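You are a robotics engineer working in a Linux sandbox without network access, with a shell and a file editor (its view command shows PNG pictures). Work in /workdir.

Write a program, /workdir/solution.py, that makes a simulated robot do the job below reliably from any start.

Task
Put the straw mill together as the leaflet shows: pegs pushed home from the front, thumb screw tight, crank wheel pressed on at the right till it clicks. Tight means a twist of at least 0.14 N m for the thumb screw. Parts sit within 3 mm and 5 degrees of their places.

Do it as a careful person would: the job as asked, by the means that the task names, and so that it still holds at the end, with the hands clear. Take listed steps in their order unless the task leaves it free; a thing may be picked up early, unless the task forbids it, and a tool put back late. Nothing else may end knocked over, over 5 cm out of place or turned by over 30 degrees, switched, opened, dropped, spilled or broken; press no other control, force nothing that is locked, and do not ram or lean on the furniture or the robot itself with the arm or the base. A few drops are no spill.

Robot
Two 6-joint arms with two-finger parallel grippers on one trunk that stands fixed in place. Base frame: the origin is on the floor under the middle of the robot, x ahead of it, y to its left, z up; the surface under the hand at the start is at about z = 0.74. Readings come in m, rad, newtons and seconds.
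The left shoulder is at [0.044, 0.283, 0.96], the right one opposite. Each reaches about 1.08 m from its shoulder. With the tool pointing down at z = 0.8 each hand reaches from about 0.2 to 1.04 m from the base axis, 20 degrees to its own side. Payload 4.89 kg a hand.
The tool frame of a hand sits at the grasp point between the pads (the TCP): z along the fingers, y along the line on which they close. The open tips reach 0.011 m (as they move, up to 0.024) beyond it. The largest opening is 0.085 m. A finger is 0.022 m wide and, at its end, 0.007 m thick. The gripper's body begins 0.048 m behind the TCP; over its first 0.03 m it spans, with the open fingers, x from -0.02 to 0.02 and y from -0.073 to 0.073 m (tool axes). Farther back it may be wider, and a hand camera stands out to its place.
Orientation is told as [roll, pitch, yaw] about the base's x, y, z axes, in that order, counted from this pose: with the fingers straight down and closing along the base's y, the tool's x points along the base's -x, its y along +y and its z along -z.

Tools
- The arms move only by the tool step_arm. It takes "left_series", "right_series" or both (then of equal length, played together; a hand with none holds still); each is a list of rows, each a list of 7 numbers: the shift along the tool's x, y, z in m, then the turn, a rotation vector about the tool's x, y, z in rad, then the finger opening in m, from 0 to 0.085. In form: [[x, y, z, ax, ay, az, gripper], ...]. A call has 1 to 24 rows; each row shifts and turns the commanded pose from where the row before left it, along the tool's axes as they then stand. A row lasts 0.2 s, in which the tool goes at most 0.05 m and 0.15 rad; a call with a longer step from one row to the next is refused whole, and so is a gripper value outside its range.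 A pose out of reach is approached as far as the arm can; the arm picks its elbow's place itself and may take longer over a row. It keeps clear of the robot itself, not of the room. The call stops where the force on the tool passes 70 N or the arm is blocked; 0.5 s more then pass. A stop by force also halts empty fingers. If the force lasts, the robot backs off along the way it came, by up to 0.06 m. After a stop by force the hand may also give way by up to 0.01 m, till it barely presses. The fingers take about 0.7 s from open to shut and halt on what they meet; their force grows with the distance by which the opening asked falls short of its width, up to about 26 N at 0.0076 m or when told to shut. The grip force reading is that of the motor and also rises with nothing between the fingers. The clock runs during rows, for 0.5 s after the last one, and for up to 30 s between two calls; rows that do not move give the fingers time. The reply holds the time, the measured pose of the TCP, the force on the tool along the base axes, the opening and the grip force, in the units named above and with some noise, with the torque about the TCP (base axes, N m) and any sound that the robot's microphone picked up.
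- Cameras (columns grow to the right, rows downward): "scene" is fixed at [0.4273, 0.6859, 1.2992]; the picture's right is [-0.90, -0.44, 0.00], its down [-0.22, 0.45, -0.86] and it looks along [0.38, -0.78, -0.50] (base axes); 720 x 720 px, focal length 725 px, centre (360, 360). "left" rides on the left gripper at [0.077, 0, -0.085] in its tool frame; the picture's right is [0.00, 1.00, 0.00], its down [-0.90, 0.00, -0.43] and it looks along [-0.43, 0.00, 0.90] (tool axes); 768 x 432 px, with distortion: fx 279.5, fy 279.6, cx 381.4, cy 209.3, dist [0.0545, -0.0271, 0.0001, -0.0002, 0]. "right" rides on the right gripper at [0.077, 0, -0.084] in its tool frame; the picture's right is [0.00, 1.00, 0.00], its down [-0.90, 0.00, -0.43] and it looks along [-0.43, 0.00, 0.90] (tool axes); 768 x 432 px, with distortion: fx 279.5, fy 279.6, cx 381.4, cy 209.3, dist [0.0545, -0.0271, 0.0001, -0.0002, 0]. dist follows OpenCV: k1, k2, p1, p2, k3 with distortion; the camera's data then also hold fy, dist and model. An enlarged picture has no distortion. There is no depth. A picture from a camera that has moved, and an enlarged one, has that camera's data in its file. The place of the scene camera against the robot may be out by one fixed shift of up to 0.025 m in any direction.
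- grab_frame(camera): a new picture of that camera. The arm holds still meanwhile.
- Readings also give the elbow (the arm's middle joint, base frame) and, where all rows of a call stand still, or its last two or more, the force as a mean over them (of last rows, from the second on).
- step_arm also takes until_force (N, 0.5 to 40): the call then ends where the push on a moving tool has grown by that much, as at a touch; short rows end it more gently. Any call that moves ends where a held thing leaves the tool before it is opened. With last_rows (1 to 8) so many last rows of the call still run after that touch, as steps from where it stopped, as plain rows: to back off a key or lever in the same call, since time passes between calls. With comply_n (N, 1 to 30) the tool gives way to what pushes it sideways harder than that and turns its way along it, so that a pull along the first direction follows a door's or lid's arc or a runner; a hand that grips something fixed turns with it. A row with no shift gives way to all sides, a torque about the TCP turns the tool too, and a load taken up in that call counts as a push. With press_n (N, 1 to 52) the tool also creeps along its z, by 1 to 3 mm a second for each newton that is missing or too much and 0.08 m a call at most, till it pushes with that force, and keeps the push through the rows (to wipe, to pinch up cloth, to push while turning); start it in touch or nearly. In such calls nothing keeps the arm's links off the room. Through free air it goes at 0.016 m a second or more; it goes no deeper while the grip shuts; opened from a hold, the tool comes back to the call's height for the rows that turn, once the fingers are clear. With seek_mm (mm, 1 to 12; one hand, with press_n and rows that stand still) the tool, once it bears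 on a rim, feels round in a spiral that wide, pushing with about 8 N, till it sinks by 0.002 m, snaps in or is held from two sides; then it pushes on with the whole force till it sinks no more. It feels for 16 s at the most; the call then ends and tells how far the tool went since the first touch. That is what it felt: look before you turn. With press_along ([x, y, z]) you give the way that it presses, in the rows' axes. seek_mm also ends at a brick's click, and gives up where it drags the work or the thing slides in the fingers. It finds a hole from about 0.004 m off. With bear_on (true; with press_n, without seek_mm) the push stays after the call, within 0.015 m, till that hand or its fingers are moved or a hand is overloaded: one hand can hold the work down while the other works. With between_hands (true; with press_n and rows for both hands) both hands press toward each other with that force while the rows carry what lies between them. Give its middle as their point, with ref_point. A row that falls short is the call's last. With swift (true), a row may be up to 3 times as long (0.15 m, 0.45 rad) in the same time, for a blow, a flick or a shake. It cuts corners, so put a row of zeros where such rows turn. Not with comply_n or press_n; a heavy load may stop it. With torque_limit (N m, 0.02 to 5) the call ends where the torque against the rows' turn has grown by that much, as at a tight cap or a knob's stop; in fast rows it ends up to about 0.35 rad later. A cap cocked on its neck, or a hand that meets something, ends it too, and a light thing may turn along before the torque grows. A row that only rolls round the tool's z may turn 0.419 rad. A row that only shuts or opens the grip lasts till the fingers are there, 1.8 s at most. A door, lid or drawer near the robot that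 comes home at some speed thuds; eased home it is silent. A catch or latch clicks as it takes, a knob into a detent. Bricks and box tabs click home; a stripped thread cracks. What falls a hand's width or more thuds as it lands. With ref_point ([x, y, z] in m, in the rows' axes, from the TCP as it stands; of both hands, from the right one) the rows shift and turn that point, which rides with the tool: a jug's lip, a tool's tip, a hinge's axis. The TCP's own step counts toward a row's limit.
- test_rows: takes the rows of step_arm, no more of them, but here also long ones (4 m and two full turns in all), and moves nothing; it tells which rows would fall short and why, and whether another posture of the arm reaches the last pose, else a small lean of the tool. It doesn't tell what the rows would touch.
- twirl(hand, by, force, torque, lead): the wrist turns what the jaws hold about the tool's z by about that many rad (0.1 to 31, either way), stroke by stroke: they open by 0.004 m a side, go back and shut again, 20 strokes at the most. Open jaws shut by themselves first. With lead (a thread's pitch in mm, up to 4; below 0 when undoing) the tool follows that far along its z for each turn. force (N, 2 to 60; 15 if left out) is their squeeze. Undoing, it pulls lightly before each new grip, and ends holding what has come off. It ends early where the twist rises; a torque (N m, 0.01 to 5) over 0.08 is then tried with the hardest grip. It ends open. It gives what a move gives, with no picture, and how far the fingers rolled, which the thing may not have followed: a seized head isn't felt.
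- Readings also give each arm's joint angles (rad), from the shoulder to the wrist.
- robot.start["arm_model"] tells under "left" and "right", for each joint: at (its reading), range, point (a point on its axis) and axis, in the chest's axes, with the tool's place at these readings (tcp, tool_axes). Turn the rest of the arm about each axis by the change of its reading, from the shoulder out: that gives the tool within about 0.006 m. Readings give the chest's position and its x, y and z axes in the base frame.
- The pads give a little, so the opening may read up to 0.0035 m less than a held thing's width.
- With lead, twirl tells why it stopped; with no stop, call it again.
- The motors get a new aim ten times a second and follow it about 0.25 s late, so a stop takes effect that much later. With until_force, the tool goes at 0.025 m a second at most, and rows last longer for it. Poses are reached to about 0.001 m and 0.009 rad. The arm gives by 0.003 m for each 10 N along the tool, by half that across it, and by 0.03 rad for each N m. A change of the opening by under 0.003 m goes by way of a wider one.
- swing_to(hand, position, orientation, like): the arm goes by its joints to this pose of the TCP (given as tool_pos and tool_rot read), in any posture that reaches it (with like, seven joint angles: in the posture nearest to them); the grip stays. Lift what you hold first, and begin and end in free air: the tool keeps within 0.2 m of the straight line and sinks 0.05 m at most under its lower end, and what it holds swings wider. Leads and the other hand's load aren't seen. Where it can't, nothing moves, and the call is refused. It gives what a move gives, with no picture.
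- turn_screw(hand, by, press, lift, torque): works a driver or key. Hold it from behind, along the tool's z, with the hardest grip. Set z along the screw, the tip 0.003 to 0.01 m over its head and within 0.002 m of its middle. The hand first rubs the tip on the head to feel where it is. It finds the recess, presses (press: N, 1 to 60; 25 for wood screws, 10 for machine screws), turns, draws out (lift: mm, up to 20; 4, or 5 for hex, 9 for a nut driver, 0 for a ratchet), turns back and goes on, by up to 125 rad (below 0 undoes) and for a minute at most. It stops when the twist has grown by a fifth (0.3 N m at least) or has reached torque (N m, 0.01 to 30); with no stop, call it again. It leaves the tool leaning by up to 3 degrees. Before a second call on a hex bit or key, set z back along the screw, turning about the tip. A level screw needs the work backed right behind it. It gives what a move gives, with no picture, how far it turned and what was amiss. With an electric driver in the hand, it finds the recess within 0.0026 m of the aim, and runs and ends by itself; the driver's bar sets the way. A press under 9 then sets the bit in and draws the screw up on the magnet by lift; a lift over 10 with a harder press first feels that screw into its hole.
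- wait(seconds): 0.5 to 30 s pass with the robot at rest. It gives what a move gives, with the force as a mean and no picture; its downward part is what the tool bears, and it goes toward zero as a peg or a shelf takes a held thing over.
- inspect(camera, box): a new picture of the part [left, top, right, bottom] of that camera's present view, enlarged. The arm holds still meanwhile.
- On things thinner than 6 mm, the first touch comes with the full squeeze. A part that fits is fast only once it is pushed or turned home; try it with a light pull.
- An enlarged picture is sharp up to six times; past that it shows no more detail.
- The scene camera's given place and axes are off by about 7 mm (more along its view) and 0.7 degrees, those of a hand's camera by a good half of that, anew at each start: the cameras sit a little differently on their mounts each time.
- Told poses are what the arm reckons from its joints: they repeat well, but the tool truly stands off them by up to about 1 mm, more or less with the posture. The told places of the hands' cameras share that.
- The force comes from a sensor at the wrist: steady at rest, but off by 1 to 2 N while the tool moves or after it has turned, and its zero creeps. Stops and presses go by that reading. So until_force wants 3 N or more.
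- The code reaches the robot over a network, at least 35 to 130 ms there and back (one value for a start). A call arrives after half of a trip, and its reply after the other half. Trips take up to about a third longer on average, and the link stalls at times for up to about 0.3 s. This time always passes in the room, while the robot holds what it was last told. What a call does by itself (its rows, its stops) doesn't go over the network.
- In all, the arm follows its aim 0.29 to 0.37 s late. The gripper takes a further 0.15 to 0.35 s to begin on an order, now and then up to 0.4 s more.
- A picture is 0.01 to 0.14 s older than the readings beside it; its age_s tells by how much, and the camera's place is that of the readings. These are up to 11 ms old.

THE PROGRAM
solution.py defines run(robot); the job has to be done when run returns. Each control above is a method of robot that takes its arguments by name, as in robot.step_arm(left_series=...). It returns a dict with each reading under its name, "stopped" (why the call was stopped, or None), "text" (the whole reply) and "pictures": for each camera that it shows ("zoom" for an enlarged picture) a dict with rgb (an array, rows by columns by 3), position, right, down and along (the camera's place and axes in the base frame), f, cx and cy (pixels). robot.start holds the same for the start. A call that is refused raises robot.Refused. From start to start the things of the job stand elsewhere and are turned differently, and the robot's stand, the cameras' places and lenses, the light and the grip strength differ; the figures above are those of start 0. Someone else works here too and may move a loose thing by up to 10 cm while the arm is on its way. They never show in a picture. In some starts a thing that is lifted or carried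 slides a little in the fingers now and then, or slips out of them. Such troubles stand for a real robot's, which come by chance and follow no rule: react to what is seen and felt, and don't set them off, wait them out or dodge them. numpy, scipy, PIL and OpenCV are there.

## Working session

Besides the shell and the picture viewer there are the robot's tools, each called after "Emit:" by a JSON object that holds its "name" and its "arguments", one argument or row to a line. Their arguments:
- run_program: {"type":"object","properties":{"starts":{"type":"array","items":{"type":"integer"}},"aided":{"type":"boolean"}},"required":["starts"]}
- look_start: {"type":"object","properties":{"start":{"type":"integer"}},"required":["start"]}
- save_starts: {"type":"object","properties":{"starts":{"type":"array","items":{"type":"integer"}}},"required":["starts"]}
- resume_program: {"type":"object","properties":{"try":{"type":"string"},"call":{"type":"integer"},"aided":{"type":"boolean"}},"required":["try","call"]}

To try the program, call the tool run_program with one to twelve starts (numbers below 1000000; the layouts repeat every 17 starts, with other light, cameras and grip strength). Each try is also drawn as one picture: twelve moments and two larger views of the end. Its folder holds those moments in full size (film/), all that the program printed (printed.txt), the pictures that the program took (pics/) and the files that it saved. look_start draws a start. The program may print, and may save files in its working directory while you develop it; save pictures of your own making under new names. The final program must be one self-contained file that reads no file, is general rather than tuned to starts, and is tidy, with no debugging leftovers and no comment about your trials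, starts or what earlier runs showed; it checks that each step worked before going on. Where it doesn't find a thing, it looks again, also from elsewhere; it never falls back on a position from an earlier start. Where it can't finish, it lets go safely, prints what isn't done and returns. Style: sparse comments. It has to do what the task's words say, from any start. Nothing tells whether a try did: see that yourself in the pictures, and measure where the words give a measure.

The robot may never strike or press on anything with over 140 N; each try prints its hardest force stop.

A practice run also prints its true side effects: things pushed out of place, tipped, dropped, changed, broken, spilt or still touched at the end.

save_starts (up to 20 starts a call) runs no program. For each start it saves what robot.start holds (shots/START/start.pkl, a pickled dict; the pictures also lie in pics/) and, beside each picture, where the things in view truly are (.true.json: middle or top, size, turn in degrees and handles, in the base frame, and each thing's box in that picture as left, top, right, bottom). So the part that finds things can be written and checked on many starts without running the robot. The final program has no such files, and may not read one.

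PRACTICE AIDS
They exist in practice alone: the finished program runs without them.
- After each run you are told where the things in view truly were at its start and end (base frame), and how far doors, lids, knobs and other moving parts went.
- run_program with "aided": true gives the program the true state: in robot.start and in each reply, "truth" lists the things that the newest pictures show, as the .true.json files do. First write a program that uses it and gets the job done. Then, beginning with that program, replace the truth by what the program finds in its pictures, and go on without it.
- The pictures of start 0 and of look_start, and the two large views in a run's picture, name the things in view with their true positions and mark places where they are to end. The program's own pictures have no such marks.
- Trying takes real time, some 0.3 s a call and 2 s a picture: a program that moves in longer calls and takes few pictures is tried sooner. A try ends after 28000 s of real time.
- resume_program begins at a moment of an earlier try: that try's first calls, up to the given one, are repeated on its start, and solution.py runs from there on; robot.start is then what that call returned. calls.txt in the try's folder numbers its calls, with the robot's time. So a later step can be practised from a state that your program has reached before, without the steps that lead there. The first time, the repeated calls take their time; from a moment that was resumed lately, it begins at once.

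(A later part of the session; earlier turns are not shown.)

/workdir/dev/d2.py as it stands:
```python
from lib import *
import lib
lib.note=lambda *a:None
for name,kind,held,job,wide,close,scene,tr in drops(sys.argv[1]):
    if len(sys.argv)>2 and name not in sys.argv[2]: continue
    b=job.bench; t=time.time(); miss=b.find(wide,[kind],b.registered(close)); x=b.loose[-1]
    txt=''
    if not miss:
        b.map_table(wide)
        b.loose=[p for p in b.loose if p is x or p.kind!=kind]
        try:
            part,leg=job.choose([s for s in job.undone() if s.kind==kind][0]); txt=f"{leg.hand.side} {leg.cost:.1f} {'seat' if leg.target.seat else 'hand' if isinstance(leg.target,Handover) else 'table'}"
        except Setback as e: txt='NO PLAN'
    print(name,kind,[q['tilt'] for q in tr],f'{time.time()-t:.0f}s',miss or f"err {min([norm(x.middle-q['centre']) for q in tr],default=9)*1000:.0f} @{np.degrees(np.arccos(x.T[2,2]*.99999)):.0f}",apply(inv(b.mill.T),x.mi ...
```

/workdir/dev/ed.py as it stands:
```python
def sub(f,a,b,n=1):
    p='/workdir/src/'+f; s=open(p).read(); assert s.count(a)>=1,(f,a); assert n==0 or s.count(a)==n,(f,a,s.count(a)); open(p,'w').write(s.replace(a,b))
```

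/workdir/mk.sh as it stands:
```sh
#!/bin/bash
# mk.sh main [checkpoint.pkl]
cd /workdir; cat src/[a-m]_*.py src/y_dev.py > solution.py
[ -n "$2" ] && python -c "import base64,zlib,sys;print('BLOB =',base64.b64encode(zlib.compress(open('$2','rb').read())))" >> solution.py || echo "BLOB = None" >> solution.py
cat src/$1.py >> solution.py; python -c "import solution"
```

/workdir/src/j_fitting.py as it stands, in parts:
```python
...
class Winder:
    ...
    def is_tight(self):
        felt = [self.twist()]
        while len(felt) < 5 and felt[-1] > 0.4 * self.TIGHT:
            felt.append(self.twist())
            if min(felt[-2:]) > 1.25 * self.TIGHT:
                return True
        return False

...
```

```bash
cd /workdir/dev; export OMP_NUM_THREADS=1; ls ../runs | grep 022; (timeout 570 python d2.py '022_start3[4-7]' > /tmp/a.txt 2>&1 &); timeout 570 python d2.py '022_start[34][890-2]' > /tmp/b.txt 2>&1; sleep 5; cat /tmp/a.txt /tmp/b.txt
```

```text
022_start34
022_start35
022_start36
022_start37
022_start38
022_start39
022_start40
022_start41
022_start42
022_start44
022_start45
022_start46
34a saddle [164] 34s err 2 @163 [-229.  134.   21.] free left 8.4 hand
35a dark roller [90] 39s err 1 @0 [-114.   58.   20.] rest left 0.4 seat
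35b saddle [0] 27s err 1 @1 [-1. -0. 70.] free right 1.5 seat
35c bridge [40] 33s err 1 @40 [  0.   3. 157.] free right 1.0 seat
37a peg [90] 31s err 1 @90 [  59. -116.   42.] free right 4.7 hand
37b peg [90, 90] 30s err 1 @0 [ -17. -137.   10.] rest right 0.5 seat
37c screw [180] 35s err 1 @180 [  60. -209.   23.] rest right 4.7 hand
38a saddle [180] 33s err 1 @180 [ -16. -124.   13.] rest right 7.7 hand
39a saddle [72] 32s err 2 @72 [-155. -130.    9.] rest right 4.9 hand
39b bridge [40] 29s err 2 @40 [  3.  -3. 158.] free NO PLAN
39c peg [13] 33s err 2 @13 [-50. -89.  17.] free right 0.7 seat
40a guide [0] 36s err 1 @0 [-65. 176.  11.] rest NO PLAN
40b guide [180, 0] 32s err 1 @180 [  -7. -203.   11.] rest right 5.1 hand
41a dark roller [90] 32s err 1 @4 [ 0. -0. 91.] free right 0.2 seat
41b saddle [72] 27s err 1 @72 [-121. -199.   10.] rest right 4.9 hand
41c bridge [0] 23s err 1 @0 [  4.  -6. 161.] free right 0.5 seat
42a guide [0] 25s ['guide'] [321. -82.  20.] rest 
42b wheel [16] 34s err 1 @16 [ 111. -100.   27.] free right 5.6 seat
```

```bash
cd /workdir; ./mkfinal.sh; grep -n "note(\|show(\|snapshot\|checkpoint\|open(\|pickle\|truth" solution.py
```

```text
once: ['run']
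attr never read: set()
contours {'pitch', 'eye'}
long: []
  2180  13375 107666 solution.py
```

Emit:
{"name": "run_program", "arguments": {
  "starts": [148,149,150,151,152,153,154,155]
}}

```text
start 148: the program ran to its end; ended at 1025 s after 433 calls; force stops 0; side effects: none; picture: runs/035_start148/film.png
truly, at the start (base frame, m): long pale roller middle [0.744, 0.239, 0.765], turned 81.0 degrees; short dark roller middle [0.824, 0.228, 0.765], turned 71.0 degrees; brass saddle middle [0.686, 0.114, 0.753], turned -11.0 degrees; beech bridge middle [0.951, -0.26, 0.749], turned 109.0 degrees; locking peg middle [0.682, -0.083, 0.749], turned 142.0 degrees; straw guide middle [0.647, 0.211, 0.75], turned -95.0 degrees; locking peg middle [0.789, -0.184, 0.749], turned -63.0 degrees; straw guide middle [1.004, 0.305, 0.75], turned 152.0 degrees; thumb screw middle [0.704, -0.271, 0.762], turned -122.0 degrees; crank wheel middle [0.712, -0.377, 0.76], turned -119.0 degrees; screw block middle [0.82, -0.35, 0.752], turned -90.0 degrees; beaded caul middle [0.71, -0.605, 0.747], turned -90.0 degrees
truly, at the end (base frame, m): long pale roller middle [0.84, -0.038, 0.792], turned 0.0 degrees; short dark roller middle [0.841, -0.029, 0.831], turned 0.0 degrees; brass saddle middle [0.84, -0.03, 0.85], turned 90.0 degrees; beech bridge middle [0.84, -0.03, 0.878], turned -90.0 degrees; locking peg middle [0.83, -0.085, 0.878], turned -90.0 degrees; straw guide middle [0.896, -0.03, 0.804], turned -90.0 degrees; locking peg middle [0.83, 0.025, 0.878], turned -90.0 degrees; straw guide middle [0.784, -0.03, 0.804], turned 90.0 degrees; thumb screw middle [0.84, -0.03, 0.886], turned 157.0 degrees; crank wheel middle [0.84, -0.118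, 0.792], turned -180.0 degrees; beaded caul middle [0.71, -0.605, 0.747], turned -90.0 degrees
left peg: the peg slipped out of the fingers
front guide: the guide slipped out of the fingers
The straw mill is put together.

start 149: the program ran to its end; ended at 912 s after 399 calls; force stops 0; side effects: none; picture: runs/035_start149/film.png
truly, at the start (base frame, m): long pale roller middle [0.908, 0.109, 0.765], turned 90.0 degrees; short dark roller middle [0.989, 0.111, 0.765], turned 81.0 degrees; brass saddle middle [0.784, 0.144, 0.753], turned 42.0 degrees; beech bridge middle [0.91, -0.451, 0.749], turned -179.0 degrees; locking peg middle [0.72, -0.212, 0.749], turned -129.0 degrees; straw guide middle [0.684, 0.26, 0.75], turned -61.0 degrees; locking peg middle [0.926, -0.197, 0.749], turned -77.0 degrees; straw guide middle [0.803, 0.294, 0.75], turned -70.0 degrees; thumb screw middle [0.796, -0.348, 0.762], turned 1.0 degrees; crank wheel middle [0.696, -0.316, 0.76], turned -25.0 degrees; screw block middle [0.807, -0.375, 0.752], turned -72.0 degrees; beaded caul middle [0.71, -0.655, 0.747], turned -90.0 degrees
truly, at the end (base frame, m): long pale roller middle [0.84, -0.088, 0.792], turned 0.0 degrees; short dark roller middle [0.841, -0.079, 0.832], turned -180.0 degrees; brass saddle middle [0.84, -0.08, 0.85], turned 90.0 degrees; beech bridge middle [0.84, -0.08, 0.878], turned 90.0 degrees; locking peg middle [0.83, -0.026, 0.878], turned -90.0 degrees; straw guide middle [0.896, -0.081, 0.804], turned -90.0 degrees; locking peg middle [0.829, -0.136, 0.878], turned -90.0 degrees; straw guide middle [0.784, -0.08, 0.804], turned -90.0 degrees; thumb screw middle [0.84, -0.08, 0.886], turned -79.0 degrees; crank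 wheel middle [0.84, -0.168, 0.792], turned 1.0 degrees
left peg: the fingers did not close on the peg as they should
The straw mill is put together.

start 150: the program ran to its end; ended at 1118 s after 491 calls; force stops 0; side effects: none; picture: runs/035_start150/film.png
truly, at the start (base frame, m): long pale roller middle [0.78, 0.25, 0.765], turned 73.0 degrees; short dark roller middle [0.858, 0.229, 0.765], turned 64.0 degrees; brass saddle middle [0.683, 0.086, 0.753], turned 1.0 degrees; beech bridge middle [0.681, -0.426, 0.749], turned -162.0 degrees; locking peg middle [0.828, -0.18, 0.749], turned -120.0 degrees; straw guide middle [0.658, 0.203, 0.75], turned 162.0 degrees; locking peg middle [0.825, -0.25, 0.749], turned -108.0 degrees; straw guide middle [0.683, 0.386, 0.75], turned -22.0 degrees; thumb screw middle [0.72, -0.213, 0.766], turned -155.0 degrees; crank wheel middle [0.833, -0.35, 0.76], turned -113.0 degrees; screw block middle [0.72, -0.213, 0.752], turned -65.0 degrees
truly, at the end (base frame, m): long pale roller middle [0.84, -0.038, 0.792], turned 0.0 degrees; short dark roller middle [0.84, -0.029, 0.832], turned 0.0 degrees; brass saddle middle [0.84, -0.03, 0.85], turned -90.0 degrees; beech bridge middle [0.84, -0.03, 0.878], turned -90.0 degrees; locking peg middle [0.83, -0.085, 0.878], turned -90.0 degrees; straw guide middle [0.896, -0.03, 0.804], turned 90.0 degrees; locking peg middle [0.83, 0.024, 0.878], turned -90.0 degrees; straw guide middle [0.784, -0.03, 0.804], turned 90.0 degrees; thumb screw middle [0.84, -0.03, 0.886], turned 114.0 degrees; crank wheel middle [0.841, -0.118, 0.792], turned 179.0 degrees
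front guide: the guide slipped out of the fingers
The straw mill is put together.

start 151: the program ran to its end; ended at 899 s after 403 calls; force stops 0; side effects: none; picture: runs/035_start151/film.png
truly, at the start (base frame, m): long pale roller middle [0.919, 0.135, 0.765], turned 94.0 degrees; short dark roller middle [0.999, 0.142, 0.765], turned 84.0 degrees; brass saddle middle [0.736, -0.016, 0.753], turned -103.0 degrees; beech bridge middle [1.003, -0.408, 0.749], turned -28.0 degrees; locking peg middle [0.905, -0.221, 0.749], turned -76.0 degrees; straw guide middle [0.913, 0.269, 0.75], turned 170.0 degrees; locking peg middle [0.707, -0.207, 0.749], turned -62.0 degrees; straw guide middle [0.702, 0.13, 0.75], turned 87.0 degrees; thumb screw middle [0.791, -0.39, 0.762], turned 23.0 degrees; crank wheel middle [0.671, -0.35, 0.76], turned -86.0 degrees
truly, at the end (base frame, m): long pale roller middle [0.84, -0.088, 0.792], turned -180.0 degrees; short dark roller middle [0.839, -0.079, 0.832], turned 0.0 degrees; brass saddle middle [0.84, -0.079, 0.85], turned 90.0 degrees; beech bridge middle [0.84, -0.08, 0.878], turned 90.0 degrees; locking peg middle [0.83, -0.135, 0.878], turned -90.0 degrees; straw guide middle [0.784, -0.08, 0.804], turned -90.0 degrees; locking peg middle [0.83, -0.025, 0.878], turned -90.0 degrees; straw guide middle [0.896, -0.08, 0.804], turned -90.0 degrees; thumb screw middle [0.84, -0.08, 0.886], turned -60.0 degrees; crank wheel middle [0.84, -0.168, 0.792], turned 4.0 degrees
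The straw mill is put together.

start 152: the program ran to its end; ended at 1059 s after 459 calls; force stops 0; side effects: none; picture: runs/035_start152/film.png
truly, at the start (base frame, m): long pale roller middle [0.836, 0.153, 0.765], turned 123.0 degrees; short dark roller middle [0.902, 0.198, 0.765], turned 114.0 degrees; brass saddle middle [0.72, 0.287, 0.753], turned 83.0 degrees; beech bridge middle [0.96, -0.264, 0.749], turned 98.0 degrees; locking peg middle [0.714, -0.094, 0.749], turned 65.0 degrees; straw guide middle [1.004, 0.335, 0.75], turned 108.0 degrees; locking peg middle [0.763, -0.177, 0.749], turned -97.0 degrees; straw guide middle [0.87, 0.327, 0.75], turned 82.0 degrees; thumb screw middle [0.863, -0.356, 0.766], turned -172.0 degrees; crank wheel middle [0.778, -0.358, 0.76], turned 101.0 degrees; roller rest middle [0.867, 0.18, 0.745], turned -62.0 degrees
truly, at the end (base frame, m): long pale roller middle [0.89, -0.038, 0.792], turned 0.0 degrees; short dark roller middle [0.891, -0.029, 0.832], turned 0.0 degrees; brass saddle middle [0.89, -0.03, 0.85], turned 90.0 degrees; beech bridge middle [0.89, -0.031, 0.878], turned 90.0 degrees; locking peg middle [0.88, -0.086, 0.878], turned -90.0 degrees; straw guide middle [0.834, -0.031, 0.804], turned 90.0 degrees; locking peg middle [0.88, 0.025, 0.878], turned -90.0 degrees; straw guide middle [0.946, -0.031, 0.804], turned 90.0 degrees; thumb screw middle [0.89, -0.031, 0.886], turned 95.0 degrees; crank wheel middle [0.89, -0.118, 0.792], turned 4.0 degrees
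The straw mill is put together.

start 153: the program ran to its end; ended at 873 s after 378 calls; force stops 0; side effects: none; picture: runs/035_start153/film.png
truly, at the start (base frame, m): long pale roller middle [0.915, 0.178, 0.765], turned 81.0 degrees; short dark roller middle [0.995, 0.167, 0.765], turned 71.0 degrees; brass saddle middle [0.795, 0.348, 0.753], turned 6.0 degrees; beech bridge middle [0.97, -0.178, 0.749], turned -105.0 degrees; locking peg middle [0.748, -0.169, 0.749], turned -120.0 degrees; straw guide middle [0.673, 0.018, 0.75], turned 63.0 degrees; locking peg middle [0.748, -0.262, 0.749], turned -79.0 degrees; straw guide middle [0.708, 0.216, 0.75], turned 54.0 degrees; thumb screw middle [0.854, -0.309, 0.762], turned 88.0 degrees; crank wheel middle [0.745, -0.356, 0.76], turned 71.0 degrees; screw block middle [0.82, -0.35, 0.752], turned -90.0 degrees
truly, at the end (base frame, m): long pale roller middle [0.84, -0.038, 0.792], turned -180.0 degrees; short dark roller middle [0.841, -0.029, 0.832], turned 0.0 degrees; brass saddle middle [0.84, -0.03, 0.85], turned -90.0 degrees; beech bridge middle [0.84, -0.03, 0.878], turned -90.0 degrees; locking peg middle [0.83, -0.085, 0.878], turned -90.0 degrees; straw guide middle [0.896, -0.03, 0.804], turned -89.0 degrees; locking peg middle [0.83, 0.025, 0.878], turned -90.0 degrees; straw guide middle [0.784, -0.03, 0.804], turned 90.0 degrees; thumb screw middle [0.84, -0.03, 0.886], turned -11.0 degrees; crank wheel middle [0.84, -0.118, 0.792], turned 1.0 degrees
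The straw mill is put together.

start 154: the program ran to its end; ended at 1103 s after 491 calls; force stops 0; side effects: none; picture: runs/035_start154/film.png
truly, at the start (base frame, m): long pale roller middle [0.803, 0.136, 0.765], turned 100.0 degrees; short dark roller middle [0.882, 0.152, 0.765], turned 91.0 degrees; brass saddle middle [0.97, 0.299, 0.753], turned -54.0 degrees; beech bridge middle [0.976, -0.217, 0.749], turned 49.0 degrees; locking peg middle [0.738, -0.249, 0.749], turned -104.0 degrees; straw guide middle [0.801, 0.291, 0.75], turned -139.0 degrees; locking peg middle [0.788, -0.321, 0.749], turned -111.0 degrees; straw guide middle [0.989, -0.018, 0.75], turned 81.0 degrees; thumb screw middle [0.811, -0.401, 0.762], turned -63.0 degrees; crank wheel middle [0.705, -0.423, 0.76], turned -34.0 degrees; roller rest middle [0.842, 0.148, 0.745], turned -85.0 degrees
truly, at the end (base frame, m): long pale roller middle [0.84, -0.088, 0.792], turned -180.0 degrees; short dark roller middle [0.839, -0.079, 0.832], turned 0.0 degrees; brass saddle middle [0.84, -0.08, 0.85], turned -90.0 degrees; beech bridge middle [0.84, -0.08, 0.878], turned 90.0 degrees; locking peg middle [0.83, -0.135, 0.878], turned -90.0 degrees; straw guide middle [0.896, -0.081, 0.804], turned 90.0 degrees; locking peg middle [0.83, -0.025, 0.878], turned -90.0 degrees; straw guide middle [0.784, -0.081, 0.804], turned -90.0 degrees; thumb screw middle [0.84, -0.08, 0.886], turned -63.0 degrees; crank wheel middle [0.84, -0.168, 0.792], turned 180.0 degrees
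thumb screw: the fingers did not close on the screw as they should
The straw mill is put together.

start 155: the program ran to its end; ended at 1038 s after 448 calls; force stops 0; side effects: none; picture: runs/035_start155/film.png
truly, at the start (base frame, m): long pale roller middle [0.824, 0.19, 0.765], turned 78.0 degrees; short dark roller middle [0.904, 0.175, 0.765], turned 68.0 degrees; brass saddle middle [0.69, 0.048, 0.753], turned 2.0 degrees; beech bridge middle [0.681, -0.484, 0.749], turned 179.0 degrees; locking peg middle [0.879, -0.239, 0.749], turned 84.0 degrees; straw guide middle [0.713, 0.222, 0.75], turned -73.0 degrees; locking peg middle [0.697, -0.301, 0.749], turned -63.0 degrees; straw guide middle [0.854, 0.34, 0.75], turned -15.0 degrees; thumb screw middle [0.804, -0.36, 0.766], turned -150.0 degrees; crank wheel middle [0.718, -0.41, 0.76], turned -75.0 degrees; screw block middle [0.804, -0.36, 0.752], turned -60.0 degrees; beaded caul middle [0.71, -0.655, 0.747], turned -90.0 degrees; beaded caul middle [0.802, -0.655, 0.747], turned -90.0 degrees
truly, at the end (base frame, m): long pale roller middle [0.839, -0.088, 0.792], turned 0.0 degrees; short dark roller middle [0.841, -0.079, 0.832], turned 0.0 degrees; brass saddle middle [0.84, -0.08, 0.85], turned -90.0 degrees; beech bridge middle [0.84, -0.08, 0.878], turned 90.0 degrees; locking peg middle [0.83, -0.135, 0.878], turned -90.0 degrees; straw guide middle [0.896, -0.08, 0.804], turned -90.0 degrees; locking peg middle [0.83, -0.025, 0.878], turned -90.0 degrees; straw guide middle [0.784, -0.08, 0.804], turned 90.0 degrees; thumb screw middle [0.84, -0.08, 0.886], turned 45.0 degrees; crank wheel middle [0.839, -0.168, 0.792], turned 1.0 degrees
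thumb screw: the screw slipped out of the fingers
The straw mill is put together.
```

```bash
cd /workdir; cp solution.py final_035.py; ls runs/035_start150 runs/035_start150/film; ls runs/035_start150/pics | tail -5; tail -3 runs/035_start150/calls.txt
```

```text
runs/035_start150:
calls.txt
film
film.png
pics
printed.txt
solution.py

runs/035_start150/film:
00_0s.png
01_35s.png
02_80s.png
03_132s.png
04_188s.png
05_264s.png
06_367s.png
07_510s.png
08_712s.png
09_834s.png
10_975s.png
11_1118s.png
541_zoom.png
543_zoom.json
543_zoom.png
544_zoom.json
544_zoom.png
489 1109.8 s inspect
490 1109.9 s inspect
491 1117.5 s step_arm
```

View /workdir/runs/035_start150/film.png

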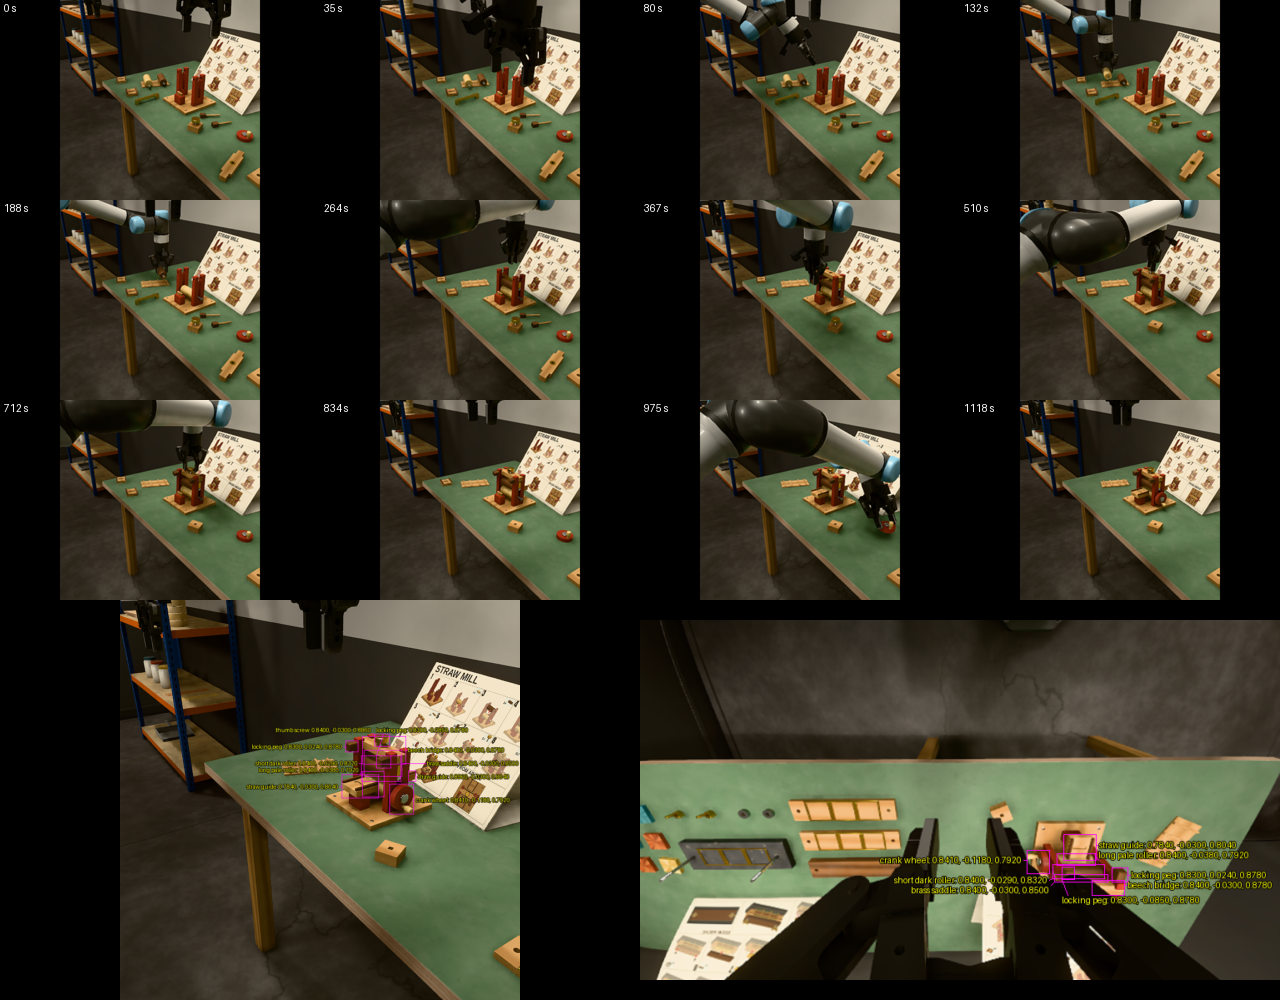

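```bash
cd /workdir/dev; python - <<'E'
from ed import sub
sub('j_fitting.py','''            if min(felt[-2:]) > 1.25 * self.TIGHT:
''','''            if min(felt[-2:]) > 1.25 * self.TIGHT:
                print(f'thumb screw: tight at {felt[-1]:.2f} N m')
''')
E
cd ..; ./mk.sh probe9; echo "SEED, TILT, SHARE, COUNT, DROPS = 3, False, (0.0,0.9), 6, [s.name for s in STEPS[2:]]" >> solution.py
```

```text
(no output)
```

Emit:
{"name": "run_program", "arguments": {
  "starts": [65,66,67,68,69,70,71,72],
  "aided": true
}}

```text
start 65: the program ran to its end; ended at 1806 s after 727 calls; force stops 0; side effects: none; picture: runs/036_start65/film.png
truly, at the start (base frame, m): long pale roller middle [0.78, 0.25, 0.765], turned 73.0 degrees; short dark roller middle [0.858, 0.229, 0.765], turned 64.0 degrees; brass saddle middle [0.683, 0.086, 0.753], turned 1.0 degrees; beech bridge middle [0.681, -0.426, 0.749], turned -162.0 degrees; locking peg middle [0.828, -0.18, 0.749], turned -120.0 degrees; straw guide middle [0.658, 0.203, 0.75], turned 162.0 degrees; locking peg middle [0.825, -0.25, 0.749], turned -108.0 degrees; straw guide middle [0.683, 0.386, 0.75], turned -22.0 degrees; thumb screw middle [0.72, -0.213, 0.766], turned -155.0 degrees; crank wheel middle [0.833, -0.35, 0.76], turned -113.0 degrees; screw block middle [0.72, -0.213, 0.752], turned -65.0 degrees
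truly, at the end (base frame, m): long pale roller middle [0.84, -0.038, 0.792], turned 0.0 degrees; short dark roller middle [0.841, -0.03, 0.832], turned 0.0 degrees; brass saddle middle [0.84, -0.03, 0.85], turned -90.0 degrees; beech bridge middle [0.84, -0.031, 0.878], turned 90.0 degrees; locking peg middle [0.83, 0.025, 0.878], turned -90.0 degrees; straw guide middle [0.896, -0.031, 0.804], turned 90.0 degrees; locking peg middle [0.83, -0.085, 0.878], turned 89.0 degrees; straw guide middle [0.784, -0.03, 0.804], turned 90.0 degrees; thumb screw middle [0.84, -0.031, 0.886], turned 120.0 degrees; crank wheel middle [0.84, -0.118, 0.792], turned 176.0 degrees; beaded caul middle [0.71, -0.605, 0.747], turned -90.0 degrees
saddle: dropped for the test
left peg: dropped for the test
right peg: dropped for the test
thumb screw: tight at 0.39 N m
back guide: dropped for the test
front guide: dropped for the test
crank wheel: dropped for the test

start 66: the program ran to its end; ended at 1705 s after 694 calls; force stops 0; side effects: none; picture: runs/036_start66/film.png
truly, at the start (base frame, m): long pale roller middle [0.919, 0.135, 0.765], turned 94.0 degrees; short dark roller middle [0.999, 0.142, 0.765], turned 84.0 degrees; brass saddle middle [0.736, -0.016, 0.753], turned -103.0 degrees; beech bridge middle [1.003, -0.408, 0.749], turned -28.0 degrees; locking peg middle [0.905, -0.221, 0.749], turned -76.0 degrees; straw guide middle [0.913, 0.269, 0.75], turned 170.0 degrees; locking peg middle [0.707, -0.207, 0.749], turned -62.0 degrees; straw guide middle [0.702, 0.13, 0.75], turned 87.0 degrees; thumb screw middle [0.791, -0.39, 0.762], turned 23.0 degrees; crank wheel middle [0.671, -0.35, 0.76], turned -86.0 degrees; screw block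 middle [0.819, -0.395, 0.752], turned -105.0 degrees
truly, at the end (base frame, m): long pale roller middle [0.84, -0.088, 0.792], turned -180.0 degrees; short dark roller middle [0.839, -0.079, 0.832], turned 0.0 degrees; brass saddle middle [0.84, -0.079, 0.85], turned 90.0 degrees; beech bridge middle [0.84, -0.08, 0.878], turned 90.0 degrees; locking peg middle [0.83, -0.025, 0.878], turned -90.0 degrees; straw guide middle [0.784, -0.08, 0.804], turned -90.0 degrees; locking peg middle [0.83, -0.135, 0.878], turned -118.0 degrees; straw guide middle [0.896, -0.08, 0.804], turned -90.0 degrees; thumb screw middle [0.84, -0.08, 0.886], turned 8.0 degrees; crank wheel middle [0.841, -0.168, 0.792], turned 1.0 degrees
bridge: dropped for the test
right peg: dropped for the test
thumb screw: dropped for the test
thumb screw: tight at 0.47 N m
back guide: dropped for the test
front guide: dropped for the test
crank wheel: dropped for the test

start 67: the program ran to its end; ended at 1854 s after 774 calls; force stops 0; side effects: none; picture: runs/036_start67/film.png
truly, at the start (base frame, m): long pale roller middle [0.836, 0.153, 0.765], turned 123.0 degrees; short dark roller middle [0.902, 0.198, 0.765], turned 114.0 degrees; brass saddle middle [0.72, 0.287, 0.753], turned 83.0 degrees; beech bridge middle [0.96, -0.264, 0.749], turned 98.0 degrees; locking peg middle [0.714, -0.094, 0.749], turned 65.0 degrees; straw guide middle [1.004, 0.335, 0.75], turned 108.0 degrees; locking peg middle [0.763, -0.177, 0.749], turned -97.0 degrees; straw guide middle [0.87, 0.327, 0.75], turned 82.0 degrees; thumb screw middle [0.863, -0.356, 0.766], turned -172.0 degrees; crank wheel middle [0.778, -0.358, 0.76], turned 101.0 degrees
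truly, at the end (base frame, m): long pale roller middle [0.89, -0.038, 0.792], turned 0.0 degrees; short dark roller middle [0.89, -0.029, 0.832], turned -1.0 degrees; brass saddle middle [0.89, -0.03, 0.85], turned 90.0 degrees; beech bridge middle [0.89, -0.03, 0.878], turned -90.0 degrees; locking peg middle [0.88, -0.085, 0.878], turned -90.0 degrees; straw guide middle [0.834, -0.031, 0.804], turned -90.0 degrees; locking peg middle [0.88, 0.025, 0.878], turned 90.0 degrees; straw guide middle [0.946, -0.03, 0.804], turned -90.0 degrees; thumb screw middle [0.89, -0.03, 0.886], turned 157.0 degrees; crank wheel middle [0.89, -0.118, 0.792], turned 180.0 degrees
bridge: dropped for the test
left peg: dropped for the test
right peg: dropped for the test
thumb screw: dropped for the test
thumb screw: tight at 0.37 N m
back guide: dropped for the test
front guide: dropped for the test

start 68: the program ran to its end; ended at 1509 s after 609 calls; force stops 0; side effects: none; picture: runs/036_start68/film.png
truly, at the start (base frame, m): long pale roller middle [0.915, 0.178, 0.765], turned 81.0 degrees; short dark roller middle [0.995, 0.167, 0.765], turned 71.0 degrees; brass saddle middle [0.795, 0.348, 0.753], turned 6.0 degrees; beech bridge middle [0.97, -0.178, 0.749], turned -105.0 degrees; locking peg middle [0.748, -0.169, 0.749], turned -120.0 degrees; straw guide middle [0.673, 0.018, 0.75], turned 63.0 degrees; locking peg middle [0.748, -0.262, 0.749], turned -79.0 degrees; straw guide middle [0.708, 0.216, 0.75], turned 54.0 degrees; thumb screw middle [0.854, -0.309, 0.762], turned 88.0 degrees; crank wheel middle [0.745, -0.356, 0.76], turned 71.0 degrees
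truly, at the end (base frame, m): long pale roller middle [0.839, -0.039, 0.792], turned 0.0 degrees; short dark roller middle [0.84, -0.03, 0.832], turned 1.0 degrees; brass saddle middle [0.84, -0.03, 0.85], turned 90.0 degrees; beech bridge middle [0.84, -0.03, 0.878], turned -90.0 degrees; locking peg middle [0.83, -0.085, 0.878], turned -90.0 degrees; straw guide middle [1.028, 0.1, 0.756], turned 93.0 degrees; locking peg middle [0.83, 0.025, 0.878], turned -90.0 degrees; straw guide middle [0.896, -0.03, 0.804], turned 90.0 degrees; thumb screw middle [0.84, -0.03, 0.886], turned 33.0 degrees; crank wheel middle [0.745, -0.356, 0.76], turned 71.0 degrees; beaded caul middle [0.71, -0.605, 0.747], turned -90.0 degrees
saddle: dropped for the test
bridge: dropped for the test
left peg: dropped for the test
thumb screw: dropped for the test
thumb screw: tight at 0.46 N m
back guide: dropped for the test
front guide: no way was found to bring the front guide in
front guide: no way was found to bring the front guide in
front guide: no way was found to bring the front guide in
front guide: no way was found to bring the front guide in
front guide: no way was found to bring the front guide in
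the front guide could not be put in

start 69: the program ran to its end; ended at 1725 s after 703 calls; force stops 0; side effects: none; picture: runs/036_start69/film.png
truly, at the start (base frame, m): long pale roller middle [0.803, 0.136, 0.765], turned 100.0 degrees; short dark roller middle [0.882, 0.152, 0.765], turned 91.0 degrees; brass saddle middle [0.97, 0.299, 0.753], turned -54.0 degrees; beech bridge middle [0.976, -0.217, 0.749], turned 49.0 degrees; locking peg middle [0.738, -0.249, 0.749], turned -104.0 degrees; straw guide middle [0.801, 0.291, 0.75], turned -139.0 degrees; locking peg middle [0.788, -0.321, 0.749], turned -111.0 degrees; straw guide middle [0.989, -0.018, 0.75], turned 81.0 degrees; thumb screw middle [0.811, -0.401, 0.762], turned -63.0 degrees; crank wheel middle [0.705, -0.423, 0.76], turned -34.0 degrees; roller rest middle [0.842, 0.148, 0.745], turned -85.0 degrees
truly, at the end (base frame, m): long pale roller middle [0.84, -0.088, 0.792], turned 180.0 degrees; short dark roller middle [0.839, -0.079, 0.832], turned 0.0 degrees; brass saddle middle [0.84, -0.08, 0.85], turned 90.0 degrees; beech bridge middle [0.84, -0.081, 0.878], turned 90.0 degrees; locking peg middle [0.83, -0.025, 0.878], turned -90.0 degrees; straw guide middle [0.896, -0.081, 0.804], turned 90.0 degrees; locking peg middle [0.83, -0.135, 0.878], turned 90.0 degrees; straw guide middle [0.784, -0.08, 0.804], turned 90.0 degrees; thumb screw middle [0.84, -0.081, 0.886], turned -156.0 degrees; crank wheel middle [0.84, -0.168, 0.792], turned 180.0 degrees
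saddle: dropped for the test
bridge: dropped for the test
left peg: dropped for the test
right peg: dropped for the test
thumb screw: tight at 0.50 N m
back guide: dropped for the test
crank wheel: dropped for the test

start 70: the program ran to its end; ended at 2446 s after 970 calls; force stops 0; side effects: none; picture: runs/036_start70/film.png
truly, at the start (base frame, m): long pale roller middle [0.824, 0.19, 0.765], turned 78.0 degrees; short dark roller middle [0.904, 0.175, 0.765], turned 68.0 degrees; brass saddle middle [0.69, 0.048, 0.753], turned 2.0 degrees; beech bridge middle [0.681, -0.484, 0.749], turned 179.0 degrees; locking peg middle [0.879, -0.239, 0.749], turned 84.0 degrees; straw guide middle [0.713, 0.222, 0.75], turned -73.0 degrees; locking peg middle [0.697, -0.301, 0.749], turned -63.0 degrees; straw guide middle [0.854, 0.34, 0.75], turned -15.0 degrees; thumb screw middle [0.804, -0.36, 0.766], turned -150.0 degrees; crank wheel middle [0.718, -0.41, 0.76], turned -75.0 degrees; screw block middle [0.804, -0.36, 0.752], turned -60.0 degrees
truly, at the end (base frame, m): long pale roller middle [0.84, -0.09, 0.792], turned 0.0 degrees; short dark roller middle [0.839, -0.08, 0.832], turned 0.0 degrees; brass saddle middle [0.84, -0.08, 0.85], turned 90.0 degrees; beech bridge middle [0.84, -0.081, 0.878], turned -90.0 degrees; locking peg middle [0.83, -0.026, 0.878], turned -90.0 degrees; straw guide middle [0.713, 0.222, 0.75], turned -73.0 degrees; locking peg middle [0.772, -0.141, 0.763], turned 47.0 degrees; straw guide middle [0.854, 0.34, 0.75], turned -15.0 degrees; thumb screw middle [0.804, -0.36, 0.766], turned -150.0 degrees; crank wheel middle [0.718, -0.41, 0.76], turned -75.0 degrees
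saddle: dropped for the test
bridge: dropped for the test
left peg: dropped for the test
right peg: no way was found to bring the right peg in
right peg: dropped for the test
right peg: no peg is seen
right peg: no peg is seen
right peg: no peg is seen
right peg: no way was found to bring the right peg in
right peg: no peg is seen
right peg: no peg is seen
the right peg could not be put in

start 71: the program ran to its end; ended at 546 s after 239 calls; force stops 0; side effects: none; picture: runs/036_start71/film.png
truly, at the start (base frame, m): long pale roller middle [0.885, 0.123, 0.765], turned 110.0 degrees; short dark roller middle [0.96, 0.152, 0.765], turned 100.0 degrees; brass saddle middle [0.765, -0.047, 0.753], turned 60.0 degrees; beech bridge middle [1.086, -0.463, 0.749], turned 138.0 degrees; locking peg middle [0.78, -0.281, 0.749], turned 100.0 degrees; straw guide middle [0.723, 0.09, 0.75], turned 179.0 degrees; locking peg middle [0.966, -0.372, 0.749], turned -87.0 degrees; straw guide middle [0.954, 0.288, 0.75], turned 41.0 degrees; thumb screw middle [0.92, -0.301, 0.762], turned 100.0 degrees; crank wheel middle [0.797, -0.42, 0.76], turned -93.0 degrees; roller rest middle [0.921, 0.142, 0.745], turned -76.0 degrees
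truly, at the end (base frame, m): long pale roller middle [0.89, -0.14, 0.792], turned 180.0 degrees; short dark roller middle [0.891, -0.13, 0.832], turned -180.0 degrees; brass saddle middle [0.89, -0.13, 0.85], turned -90.0 degrees; beech bridge middle [1.024, -0.057, 0.756], turned -92.0 degrees; locking peg middle [0.78, -0.281, 0.749], turned 100.0 degrees; straw guide middle [0.723, 0.09, 0.75], turned 179.0 degrees; locking peg middle [0.966, -0.372, 0.749], turned -87.0 degrees; straw guide middle [0.954, 0.288, 0.75], turned 41.0 degrees; thumb screw middle [0.92, -0.301, 0.762], turned 100.0 degrees; crank wheel middle [0.797, -0.42, 0.76], turned -93.0 degrees
bridge: dropped for the test
bridge: no way was found to bring the bridge in
bridge: no way was found to bring the bridge in
bridge: no way was found to bring the bridge in
bridge: no way was found to bring the bridge in
bridge: no way was found to bring the bridge in
the bridge could not be put in

start 72: the program ran to its end; ended at 2883 s after 1170 calls; force stops 0; side effects: none; picture: runs/036_start72/film.png
truly, at the start (base frame, m): long pale roller middle [0.935, 0.153, 0.765], turned 62.0 degrees; short dark roller middle [1.006, 0.117, 0.765], turned 52.0 degrees; brass saddle middle [0.798, 0.093, 0.753], turned -36.0 degrees; beech bridge middle [0.721, -0.126, 0.749], turned 123.0 degrees; locking peg middle [0.772, -0.238, 0.749], turned -75.0 degrees; straw guide middle [0.773, 0.236, 0.75], turned 25.0 degrees; locking peg middle [0.945, -0.223, 0.749], turned -88.0 degrees; straw guide middle [0.878, 0.329, 0.75], turned -2.0 degrees; thumb screw middle [0.883, -0.425, 0.766], turned -165.0 degrees; crank wheel middle [0.791, -0.463, 0.76], turned -41.0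 degrees
truly, at the end (base frame, m): long pale roller middle [0.891, -0.09, 0.792], turned 180.0 degrees; short dark roller middle [0.889, -0.08, 0.831], turned 0.0 degrees; brass saddle middle [0.89, -0.08, 0.85], turned 90.0 degrees; beech bridge middle [0.89, -0.08, 0.878], turned -90.0 degrees; locking peg middle [0.879, -0.136, 0.878], turned -89.0 degrees; straw guide middle [0.205, 0.015, 0.056], turned 11.0 degrees; locking peg middle [0.878, -0.026, 0.878], turned -89.0 degrees; straw guide middle [0.946, -0.081, 0.804], turned -90.0 degrees; thumb screw middle [0.89, -0.08, 0.886], turned -13.0 degrees; crank wheel middle [0.791, -0.463, 0.76], turned -41.0 degrees
saddle: the saddle slipped out of the fingers
saddle: dropped for the test
bridge: dropped for the test
left peg: dropped for the test
thumb screw: dropped for the test
thumb screw: tight at 0.29 N m
front guide: dropped for the test
front guide: no guide is seen
front guide: no guide is seen
front guide: no guide is seen
front guide: no guide is seen
front guide: no guide is seen
the front guide could not be put in
```

```bash
cd /workdir && cat mkfinal.sh && ./mkfinal.sh && wc -l solution.py && diff solution.py final_035.py; ls src dev
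```

```text
#!/bin/bash
cd /workdir; python - <<'P'
import glob,re
s=''.join(l for f in sorted(glob.glob('src/[a-m]_*.py')) for l in open(f) if '#dbg' not in l)
s=re.sub(r'\n+# ------', '\n\n\n# ------', s); s=re.sub(r'\n{4,}','\n\n\n',s)
open('solution.py','w').write(s)
import ast,collections
t=ast.parse(s); words=collections.Counter(re.findall(r'\w+',s))
names={n.name for n in ast.walk(t) if isinstance(n,(ast.FunctionDef,ast.ClassDef))}|{n.id for n in ast.walk(t) if isinstance(n,ast.Name) and isinstance(n.ctx,ast.Store)}|{n.attr for n in ast.walk(t) if isinstance(n,ast.Attribute) and isinstance(n.ctx,ast.Store)}|{n.arg for n in ast.walk(t) if isinstance(n,ast.arg)}
print('once:',[n for n in names if words[n]<2])
loads={n.attr for n in ast.walk(t) if isinstance(n,ast.Attribute) and isinstance(n.ctx,ast.Load)}
print('attr never read:',{n.attr for n in ast.walk(t) if isinstance(n,ast.Attribute) and isinstance(n.ctx,ast.Store)}-loads)
for f in ast.walk(t):
    if isinstance(f,ast.FunctionDef):
        st={n.id for n in ast.walk(f) if isinstance(n,ast.Name) and isinstance(n.ctx,ast.Store)}|{a.arg for a in f.args.args}
        ld={n.id for n in ast.walk(f) if isinstance(n,ast.Name) and isinstance(n.ctx,ast.Load)}
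        if st-ld-{'_','self'}: print(f.name,st-ld-{'_','self'})
print('long:',[(i+1,len(l)) for i,l in enumerate(s.split('\n')) if len(l)>120])
P
python -c "import solution"; wc solution.py
once: ['run']
attr never read: set()
contours {'eye', 'pitch'}
long: []
  2181  13382 107733 solution.py
2181 solution.py
1926d1925
<                 print(f'thumb screw: tight at {felt[-1]:.2f} N m')
dev:
_all.py
aims.py
c1.py
cks
col.pkl
d1.py
d2.py
d2a.txt
d2a_old.txt
d2b.txt
d2b_old.txt
d2v.py
d3.py
d4.py
d5.py
d6.py
d7.py
ed.py
f1.py
f2.py
g1.py
g2.py
g3.py
kn.py
lay
lf.py
lg.sh
lib.py
m1.py
m2.py
mem.py
mills.pkl
mkck.py
mont.py
o1.txt
o2.txt
ov.py
p1.py
p10.py
p11.py
p12.py
p13.py
p2.py
p3.py
p4.py
p5.py
p6.py
p7.py
p8.py
p9.py
pegroll.py
pic.py
q1.py
q2.py
q3.py
r1.py
r2.py
r3.py
r4.py
r5.py
r6.py
r7.py
rep.py
rough.py
s1.py
s2.py
s3.py
s4.py
s5.py
slides.py
slips.py
sum.sh
t.py
t2.py
t3.py
w1.py
w2.py
w3.py
w4.py
w5.py
w6.py

src:
a_geom.py
b_models.py
c_fit.py
d_find.py
e_arm.py
f_paths.py
g_plan.py
h_bench.py
j_fitting.py
k_job.py
p0.py
probe1.py
probe10.py
probe2.py
probe3.py
probe4.py
probe5.py
probe6.py
probe7.py
probe8.py
probe9.py
y_dev.py
```

```bash
cd /workdir && ls runs | tail -20; ls runs/036_start66 | head -50; grep -n -i "peg" runs/036_start66/printed.txt | head -60
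```

```text
032_start64
032_start94
033_start94
034_start60
035_start148
035_start149
035_start150
035_start151
035_start152
035_start153
035_start154
035_start155
036_start65
036_start66
036_start67
036_start68
036_start69
036_start70
036_start71
036_start72
calls.txt
ck044.pkl
ck066.pkl
ck089.pkl
ck112.pkl
ck121.pkl
ck184.pkl
ck206.pkl
ck227.pkl
ck236.pkl
ck294.pkl
ck303.pkl
ck451.pkl
ck461.pkl
ck538.pkl
ck547.pkl
ck606.pkl
ck616.pkl
ck693.pkl
film
film.png
log.txt
o047h.jpg
o052h.jpg
o055h.jpg
o055s.jpg
o058h.jpg
o058s.jpg
o066h.jpg
o066s.jpg
o070h.jpg
o075h.jpg
o078h.jpg
o078s.jpg
o081h.jpg
o081s.jpg
o089h.jpg
o089s.jpg
o093h.jpg
o098h.jpg
o102h.jpg
o102s.jpg
o105h.jpg
o105s.jpg
o112h.jpg
o112s.jpg
o115h.jpg
o161h.jpg
o166h.jpg
o168h.jpg
2:right peg: dropped for the test
```

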